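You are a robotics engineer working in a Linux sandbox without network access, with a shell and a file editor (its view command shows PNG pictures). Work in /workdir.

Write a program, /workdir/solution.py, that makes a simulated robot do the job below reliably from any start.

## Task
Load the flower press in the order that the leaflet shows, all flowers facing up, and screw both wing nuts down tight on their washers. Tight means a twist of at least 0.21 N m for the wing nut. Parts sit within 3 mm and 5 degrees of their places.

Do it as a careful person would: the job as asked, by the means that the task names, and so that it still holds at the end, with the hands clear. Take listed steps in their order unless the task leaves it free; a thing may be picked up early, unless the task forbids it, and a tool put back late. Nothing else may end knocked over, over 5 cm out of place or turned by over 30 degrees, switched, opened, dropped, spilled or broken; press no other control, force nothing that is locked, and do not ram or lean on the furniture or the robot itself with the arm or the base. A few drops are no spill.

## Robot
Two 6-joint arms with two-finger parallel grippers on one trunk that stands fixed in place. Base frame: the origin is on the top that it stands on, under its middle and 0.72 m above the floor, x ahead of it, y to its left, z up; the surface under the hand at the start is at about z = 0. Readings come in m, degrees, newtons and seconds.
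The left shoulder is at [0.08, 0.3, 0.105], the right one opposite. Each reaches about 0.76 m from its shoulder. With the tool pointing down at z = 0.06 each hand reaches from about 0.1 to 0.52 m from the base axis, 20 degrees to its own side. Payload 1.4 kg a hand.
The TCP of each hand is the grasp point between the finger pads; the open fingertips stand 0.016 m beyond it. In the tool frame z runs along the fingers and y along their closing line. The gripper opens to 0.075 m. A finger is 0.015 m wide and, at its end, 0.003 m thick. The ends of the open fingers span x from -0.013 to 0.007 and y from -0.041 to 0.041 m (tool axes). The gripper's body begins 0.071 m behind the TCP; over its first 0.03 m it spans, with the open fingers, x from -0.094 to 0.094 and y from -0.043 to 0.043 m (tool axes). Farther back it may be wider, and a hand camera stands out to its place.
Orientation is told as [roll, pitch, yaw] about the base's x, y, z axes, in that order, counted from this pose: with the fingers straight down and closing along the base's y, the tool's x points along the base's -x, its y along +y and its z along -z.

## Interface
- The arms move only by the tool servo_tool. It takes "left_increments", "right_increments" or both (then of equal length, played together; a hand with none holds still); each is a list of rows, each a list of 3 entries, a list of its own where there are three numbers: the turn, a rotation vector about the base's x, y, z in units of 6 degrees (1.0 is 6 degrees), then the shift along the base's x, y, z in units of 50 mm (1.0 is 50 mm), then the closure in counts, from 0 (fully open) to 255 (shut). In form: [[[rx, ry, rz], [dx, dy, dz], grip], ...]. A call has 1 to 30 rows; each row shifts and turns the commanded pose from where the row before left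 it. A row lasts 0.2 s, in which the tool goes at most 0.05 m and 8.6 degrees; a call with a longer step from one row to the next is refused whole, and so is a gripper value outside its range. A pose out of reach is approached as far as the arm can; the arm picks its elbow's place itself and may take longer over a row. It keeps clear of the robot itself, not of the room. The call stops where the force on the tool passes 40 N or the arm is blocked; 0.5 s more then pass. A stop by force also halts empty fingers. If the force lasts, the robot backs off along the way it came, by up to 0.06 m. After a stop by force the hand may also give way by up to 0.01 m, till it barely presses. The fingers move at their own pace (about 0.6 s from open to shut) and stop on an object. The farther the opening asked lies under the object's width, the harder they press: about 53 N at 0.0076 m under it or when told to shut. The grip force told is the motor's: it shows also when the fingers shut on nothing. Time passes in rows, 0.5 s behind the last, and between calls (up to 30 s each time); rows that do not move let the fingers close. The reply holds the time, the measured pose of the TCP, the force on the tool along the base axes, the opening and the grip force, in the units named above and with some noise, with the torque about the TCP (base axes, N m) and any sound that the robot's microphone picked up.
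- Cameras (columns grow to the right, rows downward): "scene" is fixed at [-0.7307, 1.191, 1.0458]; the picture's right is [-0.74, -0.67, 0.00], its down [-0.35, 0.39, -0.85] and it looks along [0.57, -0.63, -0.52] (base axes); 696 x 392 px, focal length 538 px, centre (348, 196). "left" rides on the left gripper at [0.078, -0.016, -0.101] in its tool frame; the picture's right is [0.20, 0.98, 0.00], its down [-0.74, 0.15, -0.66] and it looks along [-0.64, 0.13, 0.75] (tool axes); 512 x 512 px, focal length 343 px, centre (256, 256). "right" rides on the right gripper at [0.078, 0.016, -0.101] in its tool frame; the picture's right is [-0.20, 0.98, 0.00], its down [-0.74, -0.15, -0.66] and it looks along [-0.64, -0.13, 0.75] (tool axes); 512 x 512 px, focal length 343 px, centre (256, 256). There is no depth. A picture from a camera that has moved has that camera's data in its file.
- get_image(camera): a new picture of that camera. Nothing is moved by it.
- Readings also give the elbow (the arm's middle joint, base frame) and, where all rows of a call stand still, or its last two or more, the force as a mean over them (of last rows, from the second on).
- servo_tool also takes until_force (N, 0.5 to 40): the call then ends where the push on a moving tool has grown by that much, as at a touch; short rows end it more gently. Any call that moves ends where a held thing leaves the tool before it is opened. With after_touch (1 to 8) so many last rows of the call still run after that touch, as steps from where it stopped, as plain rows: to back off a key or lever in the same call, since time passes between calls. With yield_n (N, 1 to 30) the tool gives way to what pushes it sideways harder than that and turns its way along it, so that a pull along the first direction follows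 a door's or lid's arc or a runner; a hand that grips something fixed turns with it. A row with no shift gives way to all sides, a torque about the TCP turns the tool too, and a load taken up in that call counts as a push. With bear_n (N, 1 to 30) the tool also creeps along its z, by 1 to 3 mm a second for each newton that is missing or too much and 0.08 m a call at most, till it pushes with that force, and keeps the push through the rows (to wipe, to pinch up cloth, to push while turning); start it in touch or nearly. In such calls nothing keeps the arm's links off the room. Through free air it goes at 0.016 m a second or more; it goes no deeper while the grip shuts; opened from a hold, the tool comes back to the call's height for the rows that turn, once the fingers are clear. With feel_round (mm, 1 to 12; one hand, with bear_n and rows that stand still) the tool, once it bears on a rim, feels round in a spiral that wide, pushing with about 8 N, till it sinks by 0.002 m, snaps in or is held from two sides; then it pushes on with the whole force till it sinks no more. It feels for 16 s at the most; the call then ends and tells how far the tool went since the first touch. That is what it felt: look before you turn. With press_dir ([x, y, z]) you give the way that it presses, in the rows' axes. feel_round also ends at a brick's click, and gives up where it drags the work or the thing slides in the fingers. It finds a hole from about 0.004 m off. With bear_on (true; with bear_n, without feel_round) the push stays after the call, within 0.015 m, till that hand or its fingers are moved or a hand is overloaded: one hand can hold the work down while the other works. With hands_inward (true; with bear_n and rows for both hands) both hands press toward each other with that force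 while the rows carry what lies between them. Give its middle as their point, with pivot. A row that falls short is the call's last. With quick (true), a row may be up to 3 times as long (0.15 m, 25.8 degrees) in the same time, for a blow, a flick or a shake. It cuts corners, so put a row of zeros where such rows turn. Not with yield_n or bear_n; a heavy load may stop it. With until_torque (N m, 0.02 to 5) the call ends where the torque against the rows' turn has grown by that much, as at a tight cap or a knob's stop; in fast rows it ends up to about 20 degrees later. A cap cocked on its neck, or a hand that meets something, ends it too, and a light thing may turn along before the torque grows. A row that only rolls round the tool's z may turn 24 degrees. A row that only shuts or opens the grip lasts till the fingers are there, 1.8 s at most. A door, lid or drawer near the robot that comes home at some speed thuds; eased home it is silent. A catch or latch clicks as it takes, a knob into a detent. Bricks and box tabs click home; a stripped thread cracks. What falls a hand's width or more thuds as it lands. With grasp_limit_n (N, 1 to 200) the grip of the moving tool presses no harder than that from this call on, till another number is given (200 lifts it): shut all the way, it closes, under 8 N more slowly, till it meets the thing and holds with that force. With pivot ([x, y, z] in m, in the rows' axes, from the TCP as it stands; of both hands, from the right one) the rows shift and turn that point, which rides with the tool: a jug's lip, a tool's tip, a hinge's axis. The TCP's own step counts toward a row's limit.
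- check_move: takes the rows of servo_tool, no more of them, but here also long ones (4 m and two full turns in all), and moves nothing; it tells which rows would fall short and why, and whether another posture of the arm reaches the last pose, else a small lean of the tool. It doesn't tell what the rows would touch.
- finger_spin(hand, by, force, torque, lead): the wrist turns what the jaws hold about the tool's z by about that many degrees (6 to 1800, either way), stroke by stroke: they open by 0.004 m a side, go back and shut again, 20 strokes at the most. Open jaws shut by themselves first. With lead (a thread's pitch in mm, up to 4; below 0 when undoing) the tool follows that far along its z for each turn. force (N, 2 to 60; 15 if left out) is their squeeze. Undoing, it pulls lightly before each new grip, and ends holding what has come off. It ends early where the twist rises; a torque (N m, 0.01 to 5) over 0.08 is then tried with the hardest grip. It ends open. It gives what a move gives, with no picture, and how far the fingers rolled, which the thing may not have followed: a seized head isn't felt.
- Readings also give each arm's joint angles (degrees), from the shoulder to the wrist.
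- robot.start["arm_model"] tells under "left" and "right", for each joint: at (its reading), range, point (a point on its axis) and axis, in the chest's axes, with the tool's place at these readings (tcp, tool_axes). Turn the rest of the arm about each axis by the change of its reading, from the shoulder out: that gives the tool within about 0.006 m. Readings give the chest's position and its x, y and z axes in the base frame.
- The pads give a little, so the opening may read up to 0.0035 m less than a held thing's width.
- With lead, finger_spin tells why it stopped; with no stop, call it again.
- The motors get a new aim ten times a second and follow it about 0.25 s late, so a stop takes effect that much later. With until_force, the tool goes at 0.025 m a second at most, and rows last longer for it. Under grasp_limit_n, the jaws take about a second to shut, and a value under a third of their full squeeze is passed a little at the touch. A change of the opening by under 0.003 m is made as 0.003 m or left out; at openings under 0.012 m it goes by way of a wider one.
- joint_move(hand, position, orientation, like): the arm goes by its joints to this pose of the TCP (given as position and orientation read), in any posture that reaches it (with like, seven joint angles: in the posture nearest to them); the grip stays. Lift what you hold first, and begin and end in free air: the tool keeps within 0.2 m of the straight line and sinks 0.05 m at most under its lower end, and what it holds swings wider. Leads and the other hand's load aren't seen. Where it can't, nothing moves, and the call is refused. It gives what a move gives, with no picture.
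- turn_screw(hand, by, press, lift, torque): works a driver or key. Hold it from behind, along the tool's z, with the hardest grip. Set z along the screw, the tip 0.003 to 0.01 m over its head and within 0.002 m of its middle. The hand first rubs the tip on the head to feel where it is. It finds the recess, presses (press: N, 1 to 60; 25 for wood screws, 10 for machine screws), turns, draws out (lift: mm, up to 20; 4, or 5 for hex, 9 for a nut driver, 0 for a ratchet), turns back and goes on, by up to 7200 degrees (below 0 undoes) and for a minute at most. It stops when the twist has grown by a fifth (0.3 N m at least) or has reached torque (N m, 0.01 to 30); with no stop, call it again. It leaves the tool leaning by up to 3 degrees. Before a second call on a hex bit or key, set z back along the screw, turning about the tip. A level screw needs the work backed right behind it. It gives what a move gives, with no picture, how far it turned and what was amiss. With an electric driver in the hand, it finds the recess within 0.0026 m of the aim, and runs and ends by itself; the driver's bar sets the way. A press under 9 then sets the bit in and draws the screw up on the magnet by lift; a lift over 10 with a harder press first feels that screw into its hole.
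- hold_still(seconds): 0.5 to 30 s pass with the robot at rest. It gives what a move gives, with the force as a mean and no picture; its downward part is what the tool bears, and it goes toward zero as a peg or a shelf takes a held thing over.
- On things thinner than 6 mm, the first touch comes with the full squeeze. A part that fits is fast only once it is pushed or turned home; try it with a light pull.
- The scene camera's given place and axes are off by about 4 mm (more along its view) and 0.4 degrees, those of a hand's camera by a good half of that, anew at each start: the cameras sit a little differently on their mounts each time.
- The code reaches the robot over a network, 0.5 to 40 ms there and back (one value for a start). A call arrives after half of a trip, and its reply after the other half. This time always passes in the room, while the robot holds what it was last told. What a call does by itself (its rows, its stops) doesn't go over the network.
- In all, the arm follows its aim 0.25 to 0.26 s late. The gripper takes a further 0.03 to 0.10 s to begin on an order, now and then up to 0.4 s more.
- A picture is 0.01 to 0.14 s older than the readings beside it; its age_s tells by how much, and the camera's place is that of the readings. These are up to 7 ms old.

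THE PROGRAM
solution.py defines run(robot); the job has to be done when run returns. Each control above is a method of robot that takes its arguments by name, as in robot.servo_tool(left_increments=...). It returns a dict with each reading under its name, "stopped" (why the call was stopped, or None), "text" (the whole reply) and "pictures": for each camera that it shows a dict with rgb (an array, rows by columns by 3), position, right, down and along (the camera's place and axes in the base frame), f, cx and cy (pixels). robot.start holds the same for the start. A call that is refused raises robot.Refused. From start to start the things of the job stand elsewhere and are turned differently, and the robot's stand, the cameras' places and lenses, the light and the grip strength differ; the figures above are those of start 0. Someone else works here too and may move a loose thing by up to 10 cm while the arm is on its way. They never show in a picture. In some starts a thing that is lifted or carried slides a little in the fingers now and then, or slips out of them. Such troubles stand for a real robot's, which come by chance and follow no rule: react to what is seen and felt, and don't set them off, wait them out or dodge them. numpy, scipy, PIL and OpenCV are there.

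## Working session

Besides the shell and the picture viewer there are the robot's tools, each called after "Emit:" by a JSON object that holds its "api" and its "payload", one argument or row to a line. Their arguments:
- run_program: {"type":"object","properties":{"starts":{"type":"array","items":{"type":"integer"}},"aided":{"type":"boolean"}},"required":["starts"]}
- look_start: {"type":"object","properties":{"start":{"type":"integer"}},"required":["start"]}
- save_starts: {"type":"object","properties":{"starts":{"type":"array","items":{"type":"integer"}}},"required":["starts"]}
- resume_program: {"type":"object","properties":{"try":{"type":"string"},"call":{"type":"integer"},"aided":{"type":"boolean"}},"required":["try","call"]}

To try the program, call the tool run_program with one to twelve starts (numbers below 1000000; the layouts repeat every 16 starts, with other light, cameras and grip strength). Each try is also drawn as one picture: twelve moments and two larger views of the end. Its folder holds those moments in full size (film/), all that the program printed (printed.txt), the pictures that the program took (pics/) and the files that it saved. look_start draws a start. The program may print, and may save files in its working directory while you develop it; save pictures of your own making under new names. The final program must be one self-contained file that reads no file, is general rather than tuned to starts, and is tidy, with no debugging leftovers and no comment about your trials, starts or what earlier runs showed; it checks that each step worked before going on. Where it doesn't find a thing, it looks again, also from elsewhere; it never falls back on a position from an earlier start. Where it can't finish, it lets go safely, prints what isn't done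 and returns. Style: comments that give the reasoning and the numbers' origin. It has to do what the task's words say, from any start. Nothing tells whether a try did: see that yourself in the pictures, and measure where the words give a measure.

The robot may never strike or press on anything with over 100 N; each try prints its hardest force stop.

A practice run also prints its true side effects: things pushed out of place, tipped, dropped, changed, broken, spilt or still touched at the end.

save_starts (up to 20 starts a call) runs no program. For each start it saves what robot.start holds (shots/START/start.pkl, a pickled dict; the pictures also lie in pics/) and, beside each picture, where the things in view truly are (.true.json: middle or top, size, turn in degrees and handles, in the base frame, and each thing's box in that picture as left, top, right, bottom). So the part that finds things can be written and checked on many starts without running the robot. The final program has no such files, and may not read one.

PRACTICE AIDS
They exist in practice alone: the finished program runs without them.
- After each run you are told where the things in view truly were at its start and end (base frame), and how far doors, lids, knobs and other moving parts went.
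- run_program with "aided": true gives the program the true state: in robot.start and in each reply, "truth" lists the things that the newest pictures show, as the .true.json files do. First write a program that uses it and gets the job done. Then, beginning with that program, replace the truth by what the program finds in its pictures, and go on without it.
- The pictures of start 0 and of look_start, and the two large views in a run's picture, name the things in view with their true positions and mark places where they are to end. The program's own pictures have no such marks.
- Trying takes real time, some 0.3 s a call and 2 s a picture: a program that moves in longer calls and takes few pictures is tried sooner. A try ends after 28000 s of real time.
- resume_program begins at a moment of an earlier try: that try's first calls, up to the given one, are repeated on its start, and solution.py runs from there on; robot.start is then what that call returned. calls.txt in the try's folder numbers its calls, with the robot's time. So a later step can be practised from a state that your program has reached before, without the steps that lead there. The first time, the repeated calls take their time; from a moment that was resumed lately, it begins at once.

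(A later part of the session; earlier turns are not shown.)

```bash
cd /workdir/dev; cat p5s_find.py p5_parts.py
```

```text
# ---------------------------------------------------------------------------
# Finding the parts anywhere in a picture
# ---------------------------------------------------------------------------

class TopView:
    """What a picture shows of a level plane, seen from straight above. Rows go along x."""

    def __init__(self, view, height, cell, reach=0.36):
        self.cell = cell
        middle = view.on_plane([256, 170], height)[:2]
        middle = view.eye[:2] + (middle - view.eye[:2]) / max(1, np.linalg.norm(middle - view.eye[:2]) / 0.15)
        steps = np.arange(-reach, reach, cell)
        self.spots = np.stack(np.broadcast_arrays(middle[0] + steps[:, None], middle[1] + steps, height), -1)
        pixels = view.project(self.spots)
        self.seen = view.shows(pixels) & (np.linalg.norm(self.spots - view.eye, axis=-1) < 0.42)
        rows, cols = (np.flatnonzero(self.seen.any(axis)) for axis in (1, 0))
        box = np.s_[rows.min(initial=len(steps) - 2):rows.max(initial=1) + 1,
                    cols.min(initial=len(steps) - 2):cols.max(initial=1) + 1]
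        self.spots, self.seen = self.spots[box], self.seen[box]
        self.level = np.log(np.nan_to_num(sample(view.smooth, pixels[box])) + 20)
        self.slopes = np.stack([cv2.Sobel(self.level, -1, *order) / 8 for order in ((0, 1), (1, 0))], -1)

    def edges(self, normal):
        """From 0 to 1: how clearly there is an edge across this direction."""
        across = np.linalg.norm(self.slopes @ normal, axis=-1)
        along = np.linalg.norm(self.slopes @ [-normal[1], normal[0]], axis=-1)
        excess = np.maximum(across - 2 * along, 0)
        return (excess / (excess + 0.06) * grown(self.seen, -1)).astype(np.float32)

    def mean(self, values, points):
        """For each cell, the mean of values at these offsets from it; less where few of them are seen."""
        cells = np.round(np.asarray(points)[:, :2] / self.cell).astype(int)
        size = np.abs(cells).max()
        kernel = np.zeros((2 * size + 1,) * 2, np.float32)
        np.add.at(kernel, tuple((cells + size).T), 1)
        total, count = (cv2.filter2D(layer.astype(np.float32), -1, kernel, borderType=cv2.BORDER_CONSTANT)
                        for layer in (values, self.seen))
        return np.maximum(total, 0) / (count + 0.2 * len(cells))

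    def peaks(self, score, least, apart):
        """The cells of the best scores, best first."""
        top = cv2.dilate(score, np.ones((2 * int(apart / self.cell) + 1,) * 2, np.uint8))
        return sorted(zip(*np.nonzero((score >= top) & (score > least))), key=lambda cell: -score[cell])


# The print on the blotters and the lid, in cells of 2 mm: three bunches, each of a large blossom and two small ones.
PRINTED = np.stack(np.broadcast_arrays(np.arange(-68, 69, 2)[:, None], np.arange(-22, 23, 2), 0), -1) * MM
BLOSSOMS = np.any([np.linalg.norm(PRINTED / MM - [bunch + x, y, 0], axis=-1) < radius for bunch in (-44.5, 0, 44.5)
                   for x, y, radius in ((0, 11.5, 8.3), (-12.7, 0, 6), (12.7, 0, 6))], 0)


def face_of(view, pose, points=PRINTED):
    """The logarithms of the colours at these points of a strip's face, and which of them show."""
    pixels = view.project(carry(pose, points))
    return np.moveaxis(np.log(np.nan_to_num(sample(view.smooth, pixels)) + 5), 2, 0), view.shows(pixels)


def detail(layers, shown, cells):
    """What is left of each layer at the points shown once its mean over some cells is taken off.
    In such fine detail, the light's colour and the hand's soft shadows drop out."""
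    weight, *totals = (cv2.GaussianBlur(np.float32(layer * shown), (0, 0), cells, borderType=cv2.BORDER_CONSTANT)
                       for layer in (1, *layers))
    return (layers - np.array(totals) / (weight + 1e-6))[:, shown]


def same_face(one, other, pose):
    """Whether two pictures show the same face at pose, judged between the bolts. Its grain or print then
    correlates by 0.9 or more, even under glare; with a new layer on it, by less than 0.3."""
    faces = [face_of(view, pose, PRINTED[13:-13]) for view in (one, other)]
    first, second = (unit(detail(levels, faces[0][1] & faces[1][1], 2).ravel()) for levels, _ in faces)
    return first @ second > 0.55


def print_on(view, pose):
    """Which strip lies at pose, or None if none clearly does, and its pose with the blossoms toward +y."""
    levels, shown = face_of(view, pose)
    if shown.mean() < 0.25:
        return None, pose
    seen = detail(levels, shown, 3)
    likeness = unit(detail(np.array([BLOSSOMS, BLOSSOMS[::-1, ::-1]]), shown, 3)) @ -seen.T / np.linalg.norm(seen)
    way = np.linalg.norm(likeness, axis=1).argmax()
    if np.linalg.norm(likeness[way]) > 0.28:   # this correlation stays under 0.2 on a pad, and is 0.4 to 0.8 on a print
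        name = max(BLOTTERS, key=lambda name: BLOTTERS[name] @ likeness[way])
        return "lid" if likeness[way].sum() < 0 else name, pose @ turn(EZ, 180 * way)
    # A pad is smooth: it has up to 0.047 of this, a print that is out of place 0.1.
    return "pad" if np.percentile(np.linalg.norm(detail(levels, shown, 1.5), axis=0), 90) < 0.063 else None, pose


def levels_on(view, pose, points):
    """The logarithms of the colours at those points of a part that are in view."""
    pixels = view.project(carry(pose, points))
    return np.log(sample(view.smooth, pixels[view.shows(pixels)]) + 20)


def holes_show(view, pose):
    """Whether a strip's holes are in view where they belong. Its long edges alone would fit anywhere along it."""
    holes = [[levels_on(view, pose, ring(radius * MM, 0, x, count)) for radius, count in ((1.5, 6), (7, 12))]
             for x in (-HOLE_SPAN, HOLE_SPAN)]
    return min(((np.median(around, 0) - np.median(inside, 0)).max() for inside, around in holes
                if len(inside) + len(around) > 15), default=0) > 0.25


def even_margin(view, pose):
    """Whether a strip has one tint all along its edges, as it does unless something covers it."""
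    margin = levels_on(view, pose, [[x, y, 0] for x in np.arange(-0.095, 0.096, 0.01) for y in (-0.024, 0.024)])
    tints = margin - margin.mean(1, keepdims=True)
    return len(margin) > 14 and np.percentile(np.linalg.norm(tints - np.median(tints, 0), axis=1), 80) < 0.22


def is_strip(name, view, fit):
    """Whether a fit is of the strip of this name. A hard shadow may mar a pad's face; then its outline must be good."""
    seen = print_on(view, fit.pose)[0]
    return holes_show(view, fit.pose) and (seen == name or seen is None and name == "pad" and fit.support > 0.55)


def find_strips(view, relief, height):
    """The strips in a picture: rectangles of their size with at least one end in view."""
    top = TopView(view, height, 2 * MM)
    sides = [[[x, y, 0] for x in np.arange(-0.095, 0.096, 0.005)] for y in (-0.0275, 0.0275)]
    ends = [[x, y, 0] for x in (-0.1, 0.1) for y in np.arange(-0.024, 0.025, 0.003)]
    widen = np.ones((3, 3), np.uint8)   # the strip may lie 10 mm above or below the plane
    score, yaws = np.zeros(top.seen.shape, np.float32), np.zeros(top.seen.shape)
    for yaw in range(-90, 90, 3):
        way = turn(EZ, yaw)
        along, across = (cv2.dilate(top.edges(way[:2, axis]), widen) for axis in (0, 1))
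        joint = np.cbrt(np.prod([top.mean(edges, carry(way, points))
                                 for points, edges in ((sides[0], across), (sides[1], across), (ends, along))], 0))
        yaws[joint > score], score = yaw, np.maximum(score, joint)
    found = []
    for cell in top.peaks(score, 0.4, 0.02)[:8]:
        guess = shift(top.spots[cell]) @ turn(EZ, yaws[cell])
        if any(strip.is_at(guess) for strip in found):
            continue
        rough = Fit(SHEET, guess, [view], (3, 3, 3, 4 * MM, 4 * MM, 8 * MM), (10, 8, 6, 4, 2.5, 1.5))
        name, pose = print_on(view, rough.pose)
        if name:
            strip = Strip(name)
            # From afar its height shows poorly: most likely it lies level on what is under it.
            fit = Fit(strip.shape, pose, [view], strip.spread, strip.reaches)
            level = strip.resting(shift(pose[:3, 3]) @ turn(EZ, heading(pose[:3, 0])), relief)
            level[:3, 3] = view.on_plane(view.project(pose[:3, 3]), level[2, 3])
            level = Fit(strip.shape, level, [view], (0.2, 0.2, 3, 4 * MM, 4 * MM, 0.2 * MM), strip.reaches)
            fit = level if level.support > fit.support - 0.08 else fit
            afloat = fit.pose[2, 3] - strip.resting(fit.pose, relief)[2, 3] > 0.012
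            if fit.support > 0.45 and not afloat and holes_show(view, fit.pose) and even_margin(view, fit.pose):
                found.append(strip.seen(fit, view))
    return found


def find_washers(view, relief, height):
    """The washers in a picture: round edges of their size, with a grey face and a hole in the middle."""
    top = TopView(view, height, MM, 0.3)
    edges = {angle: cv2.dilate(top.edges(turn(EZ, angle)[:2, 0]), np.ones((2, 2), np.uint8))
             for angle in range(0, 180, 15)}
    # Lying lower or higher than the plane, it looks smaller or larger in it.
    score = np.max([np.mean([top.mean(edge, carry(turn(EZ, angle), [[radius, 0, 0], [-radius, 0, 0]]))
                             for angle, edge in edges.items()], 0) for radius in (8 * MM, 9 * MM, 10.5 * MM)], 0)
    found = []
    for cell in top.peaks(score, 0.3, 0.01)[:8]:
        washer, pixel = Washer(), view.project(top.spots[cell])
        guess = shift(relief.met(view, pixel, washer.thickness))
        fit = Fit(washer.shape, guess, [view], washer.spread, washer.reaches)
        pixels = view.project(carry(fit.pose, ring(6.2 * MM, 0)))
        face = np.median(np.log(sample(view.smooth, pixels) + 20), 0)
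        if fit.support > 0.5 and view.shows(pixels).all() and np.ptp(face) < 0.3:
            found.append(washer.seen(fit, view))
    return found


class Brass(TopView):
    """Where a picture shows brass, from 0 to 1. The nuts are the only small things that are yellower than
    what surrounds them. The lid's white blossoms are first painted over, or its wood would count as yellow."""

    def __init__(self, view, height):
        super().__init__(view, height, MM, 0.3)
        _, green, blue = np.moveaxis(self.level, 2, 0)
        disc = cv2.getStructuringElement(cv2.MORPH_ELLIPSE, (23, 23))
        yellow = np.float32(green - 1.25 * blue)
        ground = cv2.morphologyEx(np.where(self.seen, yellow, -9), cv2.MORPH_CLOSE, disc)
        ground = cv2.morphologyEx(np.where(self.seen, ground, 9), cv2.MORPH_OPEN, disc)
        self.amount = np.clip((yellow - ground - 0.15) / 0.2, 0, 1) * self.seen * (green - blue > 0.15)
        self.view, self.height = view, height

    def around(self, spot):
        """The 71 by 71 cells about a spot."""
        row, col = (spot[:2] - self.spots[0, 0, :2]) / self.cell
        return cv2.getRectSubPix(self.amount, (71, 71), (col, row))

    def silhouette(self, pose, spot, size):
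        """The cells about a spot that a nut at this pose would cover."""
        out = np.zeros((size, size), np.float32)
        for loop in NUT.hulls(self.view, pose):
            cells = (self.view.on_plane(self.view.project(loop), self.height) - spot)[:, 1::-1] / self.cell
            cv2.fillConvexPoly(out, np.round(cells + size // 2).astype(np.int32), 1)
        return out

    def share(self, pose):
        """How much of a nut's silhouette is brass."""
        spot = self.view.on_plane(self.view.project(carry(pose, HUB_HEIGHT * EZ)), self.height)
        return np.average(self.around(spot), weights=self.silhouette(pose, spot, 71) + 1e-9)


def find_nuts(view, relief, height, views=None, around=None):
    """The wing nuts in a picture, or those around one spot, each fitted to all of views."""
    brass = Brass(view, height)
    score = cv2.GaussianBlur(brass.amount, (0, 0), 7)
    if around is not None:
        score *= np.linalg.norm(brass.spots - around, axis=-1) < 0.025
    found = []
    for cell in brass.peaks(score, 0.18, 0.012)[:6]:
        nut, spot = Nut(), brass.spots[cell]
        middle, near, matches = relief.met(view, view.project(spot), 7 * MM), brass.around(spot), []
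        for tilt in (0,) + Nut.TILTS:
            for yaw in range(0, 360 if tilt else 180, 15):
                pose = nut.resting(shift(middle) @ turn(EZ, yaw) @ turn(EX, tilt) @ shift(0, 0, -HUB_HEIGHT), relief)
                shadow = brass.silhouette(pose, spot, 49)
                overlap = 2 * cv2.matchTemplate(near, shadow, cv2.TM_CCORR) / (shadow.sum() + near.sum())
                step = np.array(np.unravel_index(overlap.argmax(), overlap.shape)) - len(overlap) // 2
                scale = (view.eye[2] - middle[2]) / (view.eye[2] - height)
                matches.append((overlap.max(), shift(step * MM * scale, 0) @ pose))
        matches.sort(key=lambda match: -match[0])
        if matches[0][0] > (0.5 if around is None else 0.3):
            fit = best_fit(NUT, [pose for _, pose in matches[:8 if around is None else 20]], views or [view],
                           nut.ROUGH, nut.reaches)
            # Where edges are many, a wrong fit can have up to 0.47 of support, but at most half of it is brass.
            share, distance = brass.share(fit.pose), np.linalg.norm(fit.pose[:3, 3] - view.eye)
            if fit.support > (0.36 if around is None else 0.3) and share > 0.4 and distance < 0.38:
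                nut.sure = fit.support * share > 0.27
                found.append(nut.seen(fit, view))
    return found


# ---------------------------------------------------------------------------
# The parts, and the ways to take them
# ---------------------------------------------------------------------------

HARDEST = 200                    # as a grip limit, this lifts the limit
OPEN_HAND = hand_points(MAX_OPENING)
FINGER_ROOM = 0.012              # the open fingers stand this much wider than the part


class Grip:
    """A point of a part between the pads, which close along a line of it (both in the part's frame).
    depths: how far the fingertips should reach past the point, and how far they must.
    span: the width there, if it is a place where the part may turn as the fingers close."""

    def __init__(self, part, point, closing, pitch, depths, span=None, roll=0):
        self.part, self.point, self.closing, self.depths = part, point, closing, depths
        self.pitch, self.roll, self.exact = pitch, roll, span is None
        if self.exact:   # the pads give by up to 3.5 mm, and a part that is gripped a little askew reads wider
            self.widths = (part.width - 3.5 * MM, part.width + 2.5 * MM)
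            self.opening, self.squeeze = part.width + FINGER_ROOM, part.squeeze
        else:            # closing hard at once, the fingers would knock it round against the table
            self.widths = (5 * MM, span + 5 * MM)
            self.opening, self.squeeze = span + 9 * MM, 12
        self.hand = hand_points(np.mean(self.widths), self.opening)
        self.tips = self.hand[self.hand[:, 2] > TIP - 2 * MM]

    def tool(self, relief, pose=None, short=0.0):
        """The tool's pose, as deep as the things around allow; None if that is too shallow by more than short."""
        pose = self.part.pose if pose is None else pose
        point, closing, needed = carry(pose, self.point), pose[:3, :3] @ self.closing, self.depths[1]
        if not isinstance(self.part, Strip):   # closing up a slope, a fingertip would pass over the lower side
            closing, needed = unit(closing * [1, 1, 0]), needed + abs(closing[2]) * self.widths[0] / 2
        down = unit(closing[2] * closing - EZ)
        tool = (frame(np.c_[np.cross(closing, down), closing, down], point) @ turn(EX, self.roll)
                @ turn(EY, -self.pitch) @ shift(-TIP_MIDDLE, 0, self.depths[0] - TIP))
        tool = shift(0, 0, max(0, -relief.clearance(tool, self.hand))) @ tool
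        return tool if TIP - carry(inverse(tool), point)[2] > needed - short else None


class Part:
    """A loose part. pose is where it was last seen; in_hand is its pose in the tool's frame."""
    # How far off a pose may be when it is looked at again (degrees, metres), for the fits.
    spread = (2, 3, 3, 4 * MM, 4 * MM, 3 * MM)
    reaches = (10, 6, 4, 2.5, 1.5)
    slip = (3, 4, 3, 3 * MM, 3 * MM, 3 * MM)   # likewise, in the hand
    sure = True                      # whether its sighting leaves no doubt that it is there

    def __init__(self, name, shape, width, squeeze, holes):
        self.name, self.shape = name, shape
        self.width, self.squeeze = width, squeeze   # between the fingers, and their force in N
        self.holes = np.array(holes, float)         # where the bolts enter it
        self.pose = self.in_hand = self.grip = self.support = self.merit = None

    def seen(self, fit, view):
        """Takes a fit as its pose. Its merit is the greater, the more of it showed and the nearer."""
        self.pose, self.support = fit.pose, fit.support
        self.merit = fit.support ** 2 * fit.count / np.linalg.norm(fit.pose[:3, 3] - view.eye)
        return self

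    def corners(self, pose=None):
        return carry(self.pose if pose is None else pose, np.vstack(self.shape.pieces))

    def is_at(self, pose):
        """Whether something seen at this pose is this same part."""
        return np.linalg.norm(pose[:2, 3] - self.pose[:2, 3]) < 0.018

    def underside(self, pose):
        return self.corners(pose)

    def resting(self, pose, relief, gap=0.0):
        """The pose raised or lowered till the part is gap above what lies under it."""
        points = self.underside(pose)
        return shift(0, 0, gap - (points[:, 2] - relief.under(points)).min()) @ pose

    def refit(self, views, spread=None):
        """The best fit within a centimetre or so of where it was last seen."""
        guesses = [shift(x * MM, y * MM, 0) @ self.pose for x in (0, -6, 6) for y in (0, -6, 6)]
        return best_fit(self.shape, guesses, views, spread or self.spread, self.reaches, 0.55)


class Strip(Part):
    """A pad, a blotter or the lid. It is held by its long edges, so nothing touches the flowers."""
    FACE = np.array([[x, y, 0] for x in np.arange(-99, 100, 3) for y in np.arange(-26, 27, 4)
                     if np.hypot(abs(x) - HOLE_SPAN / MM, y) > 8]) * MM   # points all over it, except at the holes

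    def __init__(self, name):
        # The sheets get the gentlest grips that keep them from turning in the fingers, far too little to buckle them.
        kinds = {"pad": (SHEET, 0.054, 0.004, 8), "lid": (BOARD, 0.056, 0.010, HARDEST)}
        shape, width, self.thickness, squeeze = kinds.get(name, (SHEET, 0.054, 0.002, 5))
        super().__init__(name, shape, width, squeeze, [[x, 0, -self.thickness] for x in (-HOLE_SPAN, HOLE_SPAN)])

    def is_at(self, pose):
        seen = inverse(self.pose) @ pose
        return abs(seen[0, 3]) < 0.1 and abs(seen[1, 3]) < 0.025 and abs(seen[1, 0]) < 0.2

    def underside(self, pose):
        return carry(pose, self.FACE - self.thickness * EZ)

    def lies_on(self, pose):
        """Whether some of it is above a strip at that pose."""
        points = carry(inverse(pose) @ self.pose, self.FACE)
        above = points[(np.abs(points[:, :2]) < [HALF_LENGTH, 0.028]).all(1), 2]
        return len(above) > 5 and above.mean() > 0

    def grips(self):
        """Near its middle, so that it hangs level, and with both holes in the camera's view.
        The first ones bring it onto the press the way round that the leaflet draws."""
        depths = (min(self.thickness + 3 * MM, 10 * MM), 0.0)
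        return [Grip(self, way * x * EX, way * EY, pitch, depths) for way in (1, -1)
                for pitch in (15, 28, 0) for x in (-0.018, 0.0, -0.036, 0.018)]


class Washer(Part):
    spread = (1, 1, 0, 3 * MM, 3 * MM, 0.2 * MM)   # it lies flat, at a height that is known
    reaches = (6, 4, 2.5, 1.5)
    slip = (4, 4, 0, 2 * MM, 2 * MM, MM)
    thickness = WASHER_THICKNESS

    def __init__(self):
        super().__init__("washer", WASHER, 0.018, HARDEST, [[0, 0, -WASHER_THICKNESS]])

    def grips(self):
        return [Grip(self, np.zeros(3), self.pose[:3, :3].T @ turn(EZ, yaw)[:3, 1], pitch, (3.2 * MM, 0.0))
                for pitch in (0, 20, 40, -25) for yaw in (-90, 90, -60, 60, -120, 120, -30, 30, 0, -150, 150, 180)]


class Nut(Part):
    """A wing nut. It is handled by the tips of its wings, and by its hub where they can't be reached."""
    TILTS = (117, 97, 133, 149)      # of its bore: lying on the flat, or partly on the mat's edge
    spread = (1.5, 1.5, 6, 3 * MM, 3 * MM, 0.3 * MM)   # one picture can't tell how far off so small a thing is
    ROUGH = (6, 6, 6, 3 * MM, 3 * MM, 2 * MM)          # while it isn't known how it lies
    reaches = (6, 4, 4, 2.5, 1.5)
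    slip = (6, 2, 2, 0.5 * MM, 2 * MM, 2 * MM)

    def __init__(self):
        super().__init__("wing nut", NUT, 2 * WING_TIP[0], HARDEST, [[0, 0, 0]])
        self.free_twists = []        # what the wrist felt while the nut still ran freely on its bolt
        self.tight = False

    @property
    def tilt(self):
        return angle_between(self.pose[:3, 2], EZ)

    @property
    def wings(self):
        return heading(self.pose[:3, 0])

    @property
    def threaded(self):
        """Whether it has been run so far down a bolt that it can't have come off."""
        return len(self.free_twists) > 3 and self.pose[2, 3] < BOLT_TOP - 3.5 * MM

    def wing_grips(self, pitches):
        """The fingertips stay 5 mm above its seat, so that they clear the washer."""
        return [Grip(self, WING_TIP[1] * EZ, way * EX, pitch, (WING_TIP[1] - 5 * MM, 0.5 * MM))
                for pitch in pitches for way in (1, -1)]

    def useful_grips(self, pose):
        """The grips by which it can be screwed on, or else stood up, from this pose.
        For that, the hand leans as far toward the wings as the table allows. On the raised lid it can lean the
        other way by 45 degrees (fingers' backs down) or 60 (camera down). From the tilt that is left, the
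        nut falls onto its seat by itself if that is under 47 degrees; 35 leaves a margin."""
        tilt, grips = angle_between(pose[:3, 2], EZ), []
        if tilt < 20:
            return self.wing_grips([0])
        for grip in self.wing_grips((40, 35, 30, 25, 20, -30, -25, -20, -15, -10)):
            camera_side = np.cross(pose[:3, :3] @ grip.closing, -EZ) @ pose[:3, 2]
            left = tilt - abs(grip.pitch) - (45 if grip.pitch > 0 else 60)
            if camera_side * grip.pitch > 0 and left < 36:
                grips.append((abs(left - 22), grip))
        return [grip for _, grip in sorted(grips, key=lambda entry: entry[0])]

    def grips(self):
        """Any grip that will do to move it, the most upright first. Close to the robot itself,
        there may be room for the hand only if it leans sideways."""
        across = self.pose[:3, :3].T @ unit(np.cross(EZ, self.pose[:3, 0]))
        along = self.pose[:3, :3].T @ unit(self.pose[:3, 0] * [1, 1, 0])
        leans = [(pitch, 0) for pitch in range(-35, 46, 5)]
        leans += [(pitch, roll) for pitch in range(-24, 25, 12) for roll in (-20, -12, 12, 20)]
        for pitch, roll in sorted(leans, key=lambda lean: abs(lean[0]) + 2 * abs(lean[1])):
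            yield from self.wing_grips([pitch]) * (roll == 0)
            for skew in (0, 0.2, -0.2, 0.4, -0.4, 0.6, -0.6):
                yield from (Grip(self, 5 * MM * EZ, way * unit(across + skew * along), pitch, (5 * MM, -MM),
                                 (15.5 + 14 * abs(skew)) * MM, roll) for way in (1, -1))
```

```bash
cd /workdir/dev; cat p4_arm.py
```

```text
# ---------------------------------------------------------------------------
# The arms
# ---------------------------------------------------------------------------

class Trouble(Exception):
    """A step has failed in a way that its own retries could not put right."""


class OutOfReach(Trouble):
    """An arm's joints, or the robot's own body, bar a move."""


class Lost(Trouble):
    """A part is not where it was believed to be, in the hand or on the table."""

    def __init__(self, part, what):
        super().__init__(f"the {part.name} {what}")
        self.part = part


FAILURES = (Trouble, np.linalg.LinAlgError)   # the latter from a picture that leaves a fit undetermined
MAX_OPENING = 0.075
JOINT_MARGIN = 3.0               # degrees
CARRY_HEIGHT = 0.095             # of the TCP: a held part then clears the bolts by 20 mm
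HOVER = 0.020                    # the last look before a grip is taken from this far above it
CLEAR_OF_MAST = 0.18             # from this x on, in the base frame, the hand may stand at any yaw
UPRIGHT_REACH = 0.38             # farther from the shoulder, the wrist can't keep the hand upright
FOLDED_REACH = 0.15              # nearer to it, the hand's camera may meet the upper arm
BODY_ROW = 385                   # from this row on, a hand's camera sees the gripper's body
TURNING = [0, 1, 3, 4, 5, 6]     # the third of the seven listed joints is a dummy
# How far each joint usually stays behind its aim through friction, in degrees.
STICTION = np.radians([0.06, 0.18, 0.16, 0.42, 0.46, 0.58])
WRIST = np.arange(6) > 2
# The left hand camera in its tool's frame, as the pictures tell it; the right one is its mirror image.
LEFT_CAMERA = frame(np.array([[0.2028, -0.7385, -0.6430], [0.9792, 0.1530, 0.1332], [0.0, -0.6566, 0.7542]]),
                    [0.0782, -0.0162, -0.1010])

# What stands between the motors' readings and the true pose: usual value and spread of each figure.
OFFSET, PLAY, SAG, MOUNT, FOOT = (slice(6 * k, 6 * k + 6) for k in range(5))
FAULT_MEAN = np.r_[np.zeros(6),                                        # the joints' zeros
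                   np.radians([-0.12, -0.04, 0, -0.04, -0.05, -0.08]),  # slack in the gears
                   np.radians([0, 1.6, 0, 5.5, 6.5, 0]),                # sag, per metre of lever
                   np.zeros(6),                                        # the camera on its mount
                   np.radians([0, -0.9, 0]), 0, 0, 0]                  # the arm's foot against the mat
FAULT_SPREAD = np.r_[np.radians([2.0, 2.0, 2.5, 3.0, 3.0, 4.0]), np.radians([0.04] * 6),
                     np.radians([0.01, 1.5, 2.0, 2.0, 2.0, 2.0]), np.radians([0.25] * 3), [0.05 * MM] * 3,
                     np.radians([0.5, 0.5, 2.0]), 0.025, 0.025, 0.006]
UNEXPLAINED = np.r_[np.radians([0.12] * 3), [0.4 * MM] * 3]   # what these figures leave over


class Kinematics:
    """One arm's joints as the robot describes them, in the base frame."""

    def __init__(self, model, chest):
        self.rest = np.radians(np.array(model["at"])[TURNING])
        self.limits = np.radians(np.array(model["range"])[TURNING])
        self.limits[2, 0] = np.radians(32)   # with the elbow straighter than this, the hand wobbles
        self.points = carry(chest, np.array(model["point"])[TURNING])
        self.axes = unit(np.array(model["axis"])[TURNING] @ chest[:3, :3].T)
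        self.tool = chest @ frame(Rotation.from_matrix(np.array(model["tool_axes"]).T).as_matrix(), model["tcp"])

    @staticmethod
    def chain(points, axes, angles):
        """Turns each joint by its angle. Returns the last link's motion and the moved joints."""
        motion, new_points, new_axes = np.eye(4), [], []
        for point, axis, angle in zip(points, axes, angles):
            new_points.append(motion[:3, :3] @ point + motion[:3, 3])
            new_axes.append(motion[:3, :3] @ axis)
            rot = rotation(axis * angle)
            motion = motion @ frame(rot, point - rot @ point)
        return motion, np.array(new_points), np.array(new_axes)

    def forward(self, joints):
        motion, points, axes = self.chain(self.points, self.axes, joints - self.rest)
        return motion @ self.tool, points, axes

    @staticmethod
    def jacobian(points, axes, pivot):
        return np.c_[axes, np.cross(axes, pivot - points)].T

    def solve(self, goal, seed):
        """The joint angles for a pose, in the posture of seed, and whether they reach it."""
        joints = seed.copy()
        scale = np.r_[[0.2] * 3, 1, 1, 1]
        for _ in range(60):
            tool, points, axes = self.forward(joints)
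            miss = twist_between(tool, goal) * scale
            if np.linalg.norm(miss) < 0.05 * MM:
                break
            jac = self.jacobian(points, axes, tool[:3, 3]) * scale[:, None]
            step = np.linalg.solve(jac.T @ jac + 1e-5 * np.eye(6), jac.T @ miss)
            joints += step / max(1.0, np.abs(step).max() / 0.35)
        joints[5] = wrap(joints[5], 2 * np.pi)
        return joints, np.linalg.norm(miss) < MM

    def slack(self, joints):
        """Degrees to the nearest joint limit."""
        return np.degrees(np.minimum(joints - self.limits[:, 0], self.limits[:, 1] - joints).min())


class Arm:
    """One arm, driven in true poses in the mat's frame. Every picture of the grid is a measurement
    of where the hand really is; from these it keeps learning how the readings err."""

    def __init__(self, robot, hand, mat):
        self.robot, self.hand = robot, hand
        self.side = 1 if hand == "left" else -1
        self.to_mat = inverse(mat)
        start = robot.start
        self.kin = Kinematics(start["arm_model"][hand],
                              frame(np.array(start["chest axes"]).T, start["chest position"]))
        mirror = np.diag([1.0, self.side, 1.0, 1.0])
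        self.mount = mirror @ LEFT_CAMERA @ np.diag([self.side, 1.0, 1.0, 1.0])
        self.faults = FAULT_MEAN.copy()
        self.fixes = []              # the measurements so far
        self.last_fix = None         # (told pose, what the model left unexplained there)
        self.seen_mount = self.mount # the mount as the fingertips in the pictures show it
        self.tip_views = []
        self.grip = 0
        self.load = None             # the part in the hand
        self.barred = []             # the poses at which it has run into something
        self.play = np.zeros(6)      # on which side of its slack each joint lies, -1 to 1
        self.told = None
        self.take(start)
        self.aim = self.told         # the commanded pose

    # -- readings ------------------------------------------------------------

    def take(self, reply):
        told = frame(Rotation.from_euler("xyz", reply[self.hand + "_orientation"], degrees=True).as_matrix()
                     @ FINGERS_DOWN, reply[self.hand + "_position"])
        joints = np.radians(np.array(reply[self.hand + "_joint angles"])[TURNING])
        if self.told is not None:
            moved = joints - self.joints
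            if np.abs(moved).max() < np.radians(3):   # the pose is told more finely than the angles
                moved = np.linalg.solve(self.jacobian(), twist_between(self.told, told))
            self.play = np.clip(self.play + moved / np.radians(0.15), -1, 1)
        self.told, self.joints = told, joints
        self.opening = reply[self.hand + "_gripper_width"]
        self.squeeze = reply[self.hand + "_finger_force"]
        debug_force(self, reply)
        self.torque = self.to_mat[:3, :3] @ reply[self.hand + "_wrist_torque"]
        return reply

    def distance(self, spot):
        """From the shoulder's upright axis."""
        return np.linalg.norm((carry(self.to_mat, self.kin.points[0]) - spot)[:2])

    def jacobian(self):
        return self.kin.jacobian(*self.kin.forward(self.joints)[1:], self.told[:3, 3])

    # -- from readings to true poses -----------------------------------------

    def posture(self, joints, play):
        """The joints' places and axes, and the levers on which the arm's weight acts at them."""
        tool, points, axes = self.kin.forward(joints)
        hand = (points[5] + tool[:3, 3]) / 2
        weights_at = np.array([hand, 0.3 * points[2] + 0.35 * (points[3] + hand), (points[3] + hand) / 2,
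                               hand, hand, hand])
        return points, axes, (np.cross(weights_at - points, -EZ) * axes).sum(1), play

    def distortion(self, posture):
        """The motion that takes a told pose to the true one, and the true joints."""
        points, axes, levers, play = posture
        errors = self.faults[OFFSET] + self.faults[PLAY] * play + self.faults[SAG] * levers
        motion, points, axes = self.kin.chain(points, axes, errors)
        foot = self.to_mat @ twisted(self.faults[FOOT], self.kin.points[0])
        return foot @ motion, carry(foot, points), axes @ foot[:3, :3].T

    @property
    def base(self):
        """The robot's base frame. In the start's posture a hand's reading is true to 2 mm or so,
        while the scene camera has placed the mat only to a centimetre."""
        told = self.kin.forward(self.kin.rest)[0]
        true = self.distortion(self.posture(self.kin.rest, np.zeros(6)))[0] @ told
        return shift((true - self.to_mat @ told)[:2, 3], 0) @ self.to_mat

    @property
    def camera(self):
        """The camera's true pose in the tool's frame."""
        return twisted(self.faults[MOUNT], TIP * EZ) @ self.seen_mount

    def refit(self):
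        """Gauss-Newton on all measurements, the newer ones counting more."""
        for _ in range(4 if len(self.fixes) < 4 else 1):
            normal = np.diag(FAULT_SPREAD ** -2.0)
            slope = normal @ (FAULT_MEAN - self.faults)
            for age, (told, posture, seen, information) in enumerate(reversed(self.fixes[-60:])):
                motion, points, axes = self.distortion(posture)
                camera = motion @ told @ self.camera
                joints = self.kin.jacobian(points, axes, camera[:3, 3])
                foot = twist_moved(camera[:3, 3] - points[0]) @ np.kron(np.eye(2), self.to_mat[:3, :3])
                tool = motion @ told
                mount = twist_moved(camera[:3, 3] - carry(tool, TIP * EZ)) @ np.kron(np.eye(2), tool[:3, :3])
                jac = np.hstack([joints, joints * posture[3], joints * posture[2], mount, foot])
                miss = twist_between(camera, seen)
                weight = information / (1 + age / 15)
                if len(self.fixes) > 4:
                    weight = weight / (1 + miss @ information @ miss / 40)
                normal += jac.T @ weight @ jac
                slope += jac.T @ weight @ miss
            self.faults = self.faults + np.linalg.solve(normal, slope)

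    def find_fingertips(self, picture):
        """The camera sits up to 5 mm off its told place. The open fingertips in its pictures show
        where; several pictures are used, since a dark background can hide a dark finger."""
        view = View(picture)
        view.pose = self.mount
        self.tip_views.append(view)
        steps = np.arange(-5, 5.1, 2.5) * MM   # close enough for one of them to catch both fingers
        guesses = [shift(self.mount[:3, :3] @ [x, y, z]) for x in steps for y in steps for z in (-3.5 * MM, 3.5 * MM)]
        fit = best_fit(finger_shape(self.opening, [(0, 2)]), guesses, self.tip_views,
                       [0, 0, 0.3] + [5 * MM] * 3, (8, 5, 3, 2, 1.5, 1.5),
                       ignore=lambda points, *_: points[:, 2] < points[:, 2].max() - 8 * MM)
        debug('tips', sp(fit.pose), round(fit.support, 2))
        self.seen_mount = inverse(fit.pose) @ self.mount

    def correction(self, told):
        """Close to where the last picture was taken, what the model left over there still applies."""
        if self.last_fix is None:
            return np.eye(4)
        there, leftover, pivot = self.last_fix
        away = twist_between(there, told)
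        share = np.exp(-np.sum(away[3:] ** 2) / 0.08 ** 2 - np.sum(away[:3] ** 2) / np.radians(50) ** 2)
        return twisted(leftover * share, pivot)

    @property
    def pose(self):
        """The tool's true pose now."""
        return self.correction(self.told) @ self.distortion(self.posture(self.joints, self.play))[0] @ self.told

    def told_for(self, goal, seed=None):
        """The reading at which the tool truly is at goal, its joint angles, and if it is in reach."""
        told = self.told @ inverse(self.pose) @ goal
        joints = seed = self.joints if seed is None else seed
        for _ in range(3):
            joints, reached = self.kin.solve(told, joints)
            play = np.clip(self.play + (joints - seed) / np.radians(0.15), -1, 1)
            told = inverse(self.correction(told) @ self.distortion(self.posture(joints, play))[0]) @ goal
        return told, joints, reached

    def room(self, goal):
        """Degrees to the nearest joint limit at goal; negative if it is out of reach."""
        _, joints, reached = self.told_for(goal)
        return self.kin.slack(joints) if reached else -90.0

    def look(self, afresh=False):
        """A new picture, with its true pose if enough of the grid shows in it. With afresh, the pose
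        is found without trusting the model, which needs the kit as it is laid out at first."""
        picture = self.robot.get_image(camera=self.hand)["pictures"][self.hand]
        if len(self.tip_views) < 5 and self.opening > MAX_OPENING - MM:
            self.find_fingertips(picture)
        view = View(picture)
        told = view.told @ inverse(self.mount)
        posture = self.posture(self.joints, self.play)
        view.tool = self.correction(told) @ self.distortion(posture)[0] @ told
        view.pose = view.tool @ self.camera
        view.clear &= ~grown(finger_shape(self.opening).mask(view, view.tool), 3)
        view.clear[BODY_ROW:] = False
        grid = GridLines(view)
        if afresh:
            found = grid.search(view.pose)
            found = found and grid.right_square(found[0])
        else:
            found = grid.fit(view.pose) or len(grid.pixels) > 800 and grid.search(view.pose)
        if found:
            seen, information = found
            view.surprise = twist_between(view.pose, seen)
            self.fixes.append((told, posture, seen,
                               np.linalg.inv(np.linalg.inv(information) + np.diag(UNEXPLAINED ** 2))))
            self.refit()
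            expected = self.distortion(posture)[0] @ told @ self.camera
            # Where little of the grid shows, the model has its say in the directions that it leaves open.
            prior = np.diag((2 * UNEXPLAINED) ** -2.0)
            leftover = np.linalg.solve(information + prior, information @ twist_between(expected, seen))
            self.last_fix = (told, leftover, expected[:3, 3])
            view.pose = twisted(leftover, expected[:3, 3]) @ expected
            view.tool = view.pose @ inverse(self.camera)
        return view

    # -- motion --------------------------------------------------------------

    def row(self, before, aim):
        step = twist_between(before, aim)
        return [(np.degrees(step[:3]) / 6).tolist(), (step[3:] / 0.05).tolist(), self.grip]

    def play_rows(self, aims, **options):
        rows = [self.row(*pair) for pair in zip([self.aim] + aims, aims)]
        try:
            reply = self.take(self.robot.servo_tool(**{self.hand + "_increments": rows}, **options))
        except self.robot.Refused as refusal:
            raise Trouble(f"a move of the {self.hand} arm was refused: {refusal}") from refusal
        short = "out of reach" in reply["text"]
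        self.aim = self.told if reply["stopped"] or short else aims[-1]
        if short and apart(self.told, aims[-1]) > 0.02:
            raise OutOfReach(f"the {self.hand} arm cannot follow its path")
        return reply["stopped"]

    @property
    def holds(self):
        return self.squeeze > 1.0 and self.opening > 3 * MM

    def send(self, aims, **options):
        """Plays a list of aims (told poses) as rows. Returns why it stopped early, or None."""
        steps = [(before, aim, twist_between(before, aim)) for before, aim in zip([self.aim] + aims, aims)]
        aims = [between(before, aim, share) for before, aim, step in steps for share in np.linspace(0, 1, 2 + int(
            max(np.linalg.norm(step[:3]) / np.radians(8.5), np.linalg.norm(step[3:]) / 0.049)))[1:]]
        for first in range(0, len(aims), 30):
            stopped = self.play_rows(aims[first:first + 30], **options)
            if self.load and (stopped or not self.holds):
                self.play_rows([self.aim] * 4)   # empty fingers go on closing
                if not self.holds:
                    part, self.load = self.load, None
                    part.pose = self.pose @ part.in_hand
                    raise Lost(part, f"has slipped out of the {self.hand} hand")
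            if stopped:
                return stopped
        return None

    def line_to(self, aim, joints, pace):
        """Aims along a straight line, easing in and out, with the wrist turning the way its range allows."""
        start, by_joints = self.aim, np.degrees((joints - self.joints)[[0, 5]] @ self.kin.axes[[0, 5], 2])
        yaw = by_joints + wrap(tool_yaw(aim) - tool_yaw(start) - by_joints)
        lean = rotation_vector((turn(EZ, yaw) @ start)[:3, :3].T @ aim[:3, :3])
        way = aim[:3, 3] - start[:3, 3]
        span = max(np.linalg.norm(way) / min(pace * 0.2, 0.045), (abs(yaw) + np.degrees(np.linalg.norm(lean))) / 8)
        count = int(np.ceil(span - 1e-6))
        shares = np.r_[0.5, np.ones(count - 1), 0.5] if count > 1 else np.ones(1)
        return [shift(way * share) @ turn(EZ, yaw * share, start[:3, 3]) @ start @ frame(rotation(lean * share))
                for share in np.cumsum(shares) / shares.sum()]

    def move(self, goal, pace=0.2, rest=1, **options):
        """Straight to a true pose at pace m/s."""
        told, joints, reached = self.told_for(goal)
        if not reached or self.kin.slack(joints) < 0:
            raise OutOfReach(f"the {self.hand} hand does not reach {np.round(goal[:3, 3], 3)}")
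        return self.steer(told, joints, pace, rest, **options)

    def steer(self, told, joints, pace, rest, **options):
        """Straight to a told pose. Each joint is aimed past its goal by what friction will keep it
        behind, which brings the hand within a millimetre or two."""
        jac = self.kin.jacobian(*self.kin.forward(joints)[1:], told[:3, 3])
        wanted = joints - self.joints
        if np.abs(wanted).max() < np.radians(3):
            wanted = np.linalg.solve(jac, twist_between(self.told, told))
        # A wrist joint that sticks can't make a very small step: the first three joints make up for it.
        idle = WRIST & (np.abs(wanted) < STICTION / 2)
        change = np.where(idle, -wanted, 0)
        change[:3] = -np.linalg.solve(jac[3:, :3], jac[3:] @ change)
        behind = np.clip(np.linalg.solve(self.jacobian(), twist_between(self.told, self.aim)), -0.01, 0.01)
        kept = np.where(WRIST, 0.5 * idle, 0.55 ** len(self.line_to(told, joints, pace)))
        lead = np.clip((wanted + change) * np.where(WRIST, 2, 0.35), -STICTION, STICTION) + kept * behind
        aim = twisted(jac @ (change + lead), told[:3, 3]) @ told
        stopped = self.send(self.line_to(aim, joints, pace) + [aim] * rest, **options)
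        if stopped and not options:
            self.barred.append(self.pose)
            raise Trouble(f"the {self.hand} arm was stopped: {stopped}")
        if not stopped:
            # The robot's record of its aim drifts from ours, by some hundredths of a millimetre a call.
            drift = np.clip(twist_between(self.told, told) / 4, -UNEXPLAINED, UNEXPLAINED)
            self.aim = twisted(-drift, aim[:3, 3]) @ aim
        return stopped

    def settle(self, goal, points=TIP * EZ, level=0.5 * MM, height=0.8 * MM, tries=12):
        """Every move scatters by about 0.7 mm, so try again until the given points of the tool are
        within level of their goal sideways and within height of it vertically."""
        for attempt in range(tries):
            off = np.atleast_2d(carry(self.pose, points) - carry(goal, points))
            miss = max(np.linalg.norm(off[:, :2], axis=1).max() / level, np.abs(off[:, 2]).max() / height)
            if miss < 1 + 0.05 * attempt:
                return
            self.move(goal, 0.05)

    def follow(self, goals, **options):
        """Through a chain of true poses, one to a row, with leads as in move."""
        aims, before, lead = [], self.joints, np.zeros(6)
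        for goal in goals:
            told, joints, _ = self.told_for(goal, before)
            lead = np.clip(lead + 2 * (joints - before), -STICTION, STICTION)
            jac = self.kin.jacobian(*self.kin.forward(joints)[1:], told[:3, 3])
            aims.append(twisted(jac @ lead, told[:3, 3]) @ told)
            before = joints
        return self.send(aims, **options)

    def over(self, pose):
        """The pose from which the hand goes down to a pose: at carrying height and about upright, clear
        of the robot's mast, and nearer to the shoulder if the wrist can't stay upright so far out."""
        pitch = np.clip(np.degrees(np.arctan2(-pose[2, 0], -pose[2, 2])), -10, 30)
        lean, height = tool_pose(np.zeros(3), tool_yaw(pose), pitch), max(CARRY_HEIGHT, pose[2, 3])
        if self.load:
            height = max(height, BOLT_TOP + 0.016 - self.load.corners(lean @ self.load.in_hand)[:, 2].min())
        spot = carry(inverse(self.to_mat), pose[:3, 3])
        spot[0] = max(spot[0], CLEAR_OF_MAST)
        out = (spot - self.kin.points[0]) * [1, 1, 0]
        poses = [shift(carry(self.to_mat, spot - back * unit(out))[:2], height) @ lean
                 for back in np.arange(0, max(np.linalg.norm(out) - 0.3, MM), 0.03)]
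        return next((over for over in poses if self.room(over) > JOINT_MARGIN), poses[0])

    def way_up(self, pose):
        """The poses by which the hand leaves a pose: first straight up, if it is to go sideways or right itself."""
        over = self.over(pose)
        aside = apart(shift(0, 0, over[2, 3] - pose[2, 3]) @ pose, over) > 0.012
        return [shift(0, 0, HOVER) @ pose] * bool(aside and pose[2, 3] < CARRY_HEIGHT - HOVER) + [over]

    def rise(self, tries=5):
        way = self.way_up(self.pose)
        try:
            for pose in way if apart(self.pose, way[-1]) > 8 * MM else ():
                self.move(pose, 0.1, rest=0)
        except OutOfReach:
            if not tries:
                raise
            debug('EASING')
            # Stretched or folded too far for the straight way, it first eases toward the middle of its reach.
            out = (self.told[:3, 3] - self.kin.points[0]) * [1, 1, 0]
            self.send([shift(0.01 * unit(out * (0.25 - np.linalg.norm(out))) + 5 * MM * EZ) @ self.told] * 2)
            self.rise(tries - 1)

    def travel(self, goal):
        """Up, across and down to goal."""
        if apart(shift(0, 0, goal[2, 3] - self.pose[2, 3]) @ self.pose, goal) > 0.012:
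            self.rise()
            over = self.over(goal)
            if apart(over, goal) > 8 * MM:
                self.move(over, rest=0)
        self.move(goal, 0.1 if goal[2, 3] < CARRY_HEIGHT - 5 * MM else 0.2)

    def swing(self, degrees):
        """To the posture that it had at the start, swung outward about the shoulder."""
        joints = self.kin.rest + np.radians(degrees * self.side * np.sign(self.kin.axes[0, 2])) * np.eye(6)[0]
        told = self.kin.forward(joints)[0]
        if apart(self.told, told) > 0.01:
            self.steer(told, joints, 0.2, 0)

    def follows(self, poses):
        """Whether the robot itself finds the way through these poses clear of its own body."""
        aims = [self.aim] + [self.told_for(pose)[0] for pose in self.way_up(self.pose) + poses]
        rows = [self.row(*pair) for pair in zip(aims, aims[1:])]
        return "fall short" not in self.robot.check_move(**{self.hand + "_increments": rows})["text"]

    def aim_opening(self, opening):
        """Sets the opening that the fingers go to during the next rows."""
        self.grip = int(round(np.clip(255 * (1 - opening / MAX_OPENING), 0, 255)))

    def set_opening(self, opening, **options):
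        self.aim_opening(opening)
        return self.send([self.aim], **options)
```

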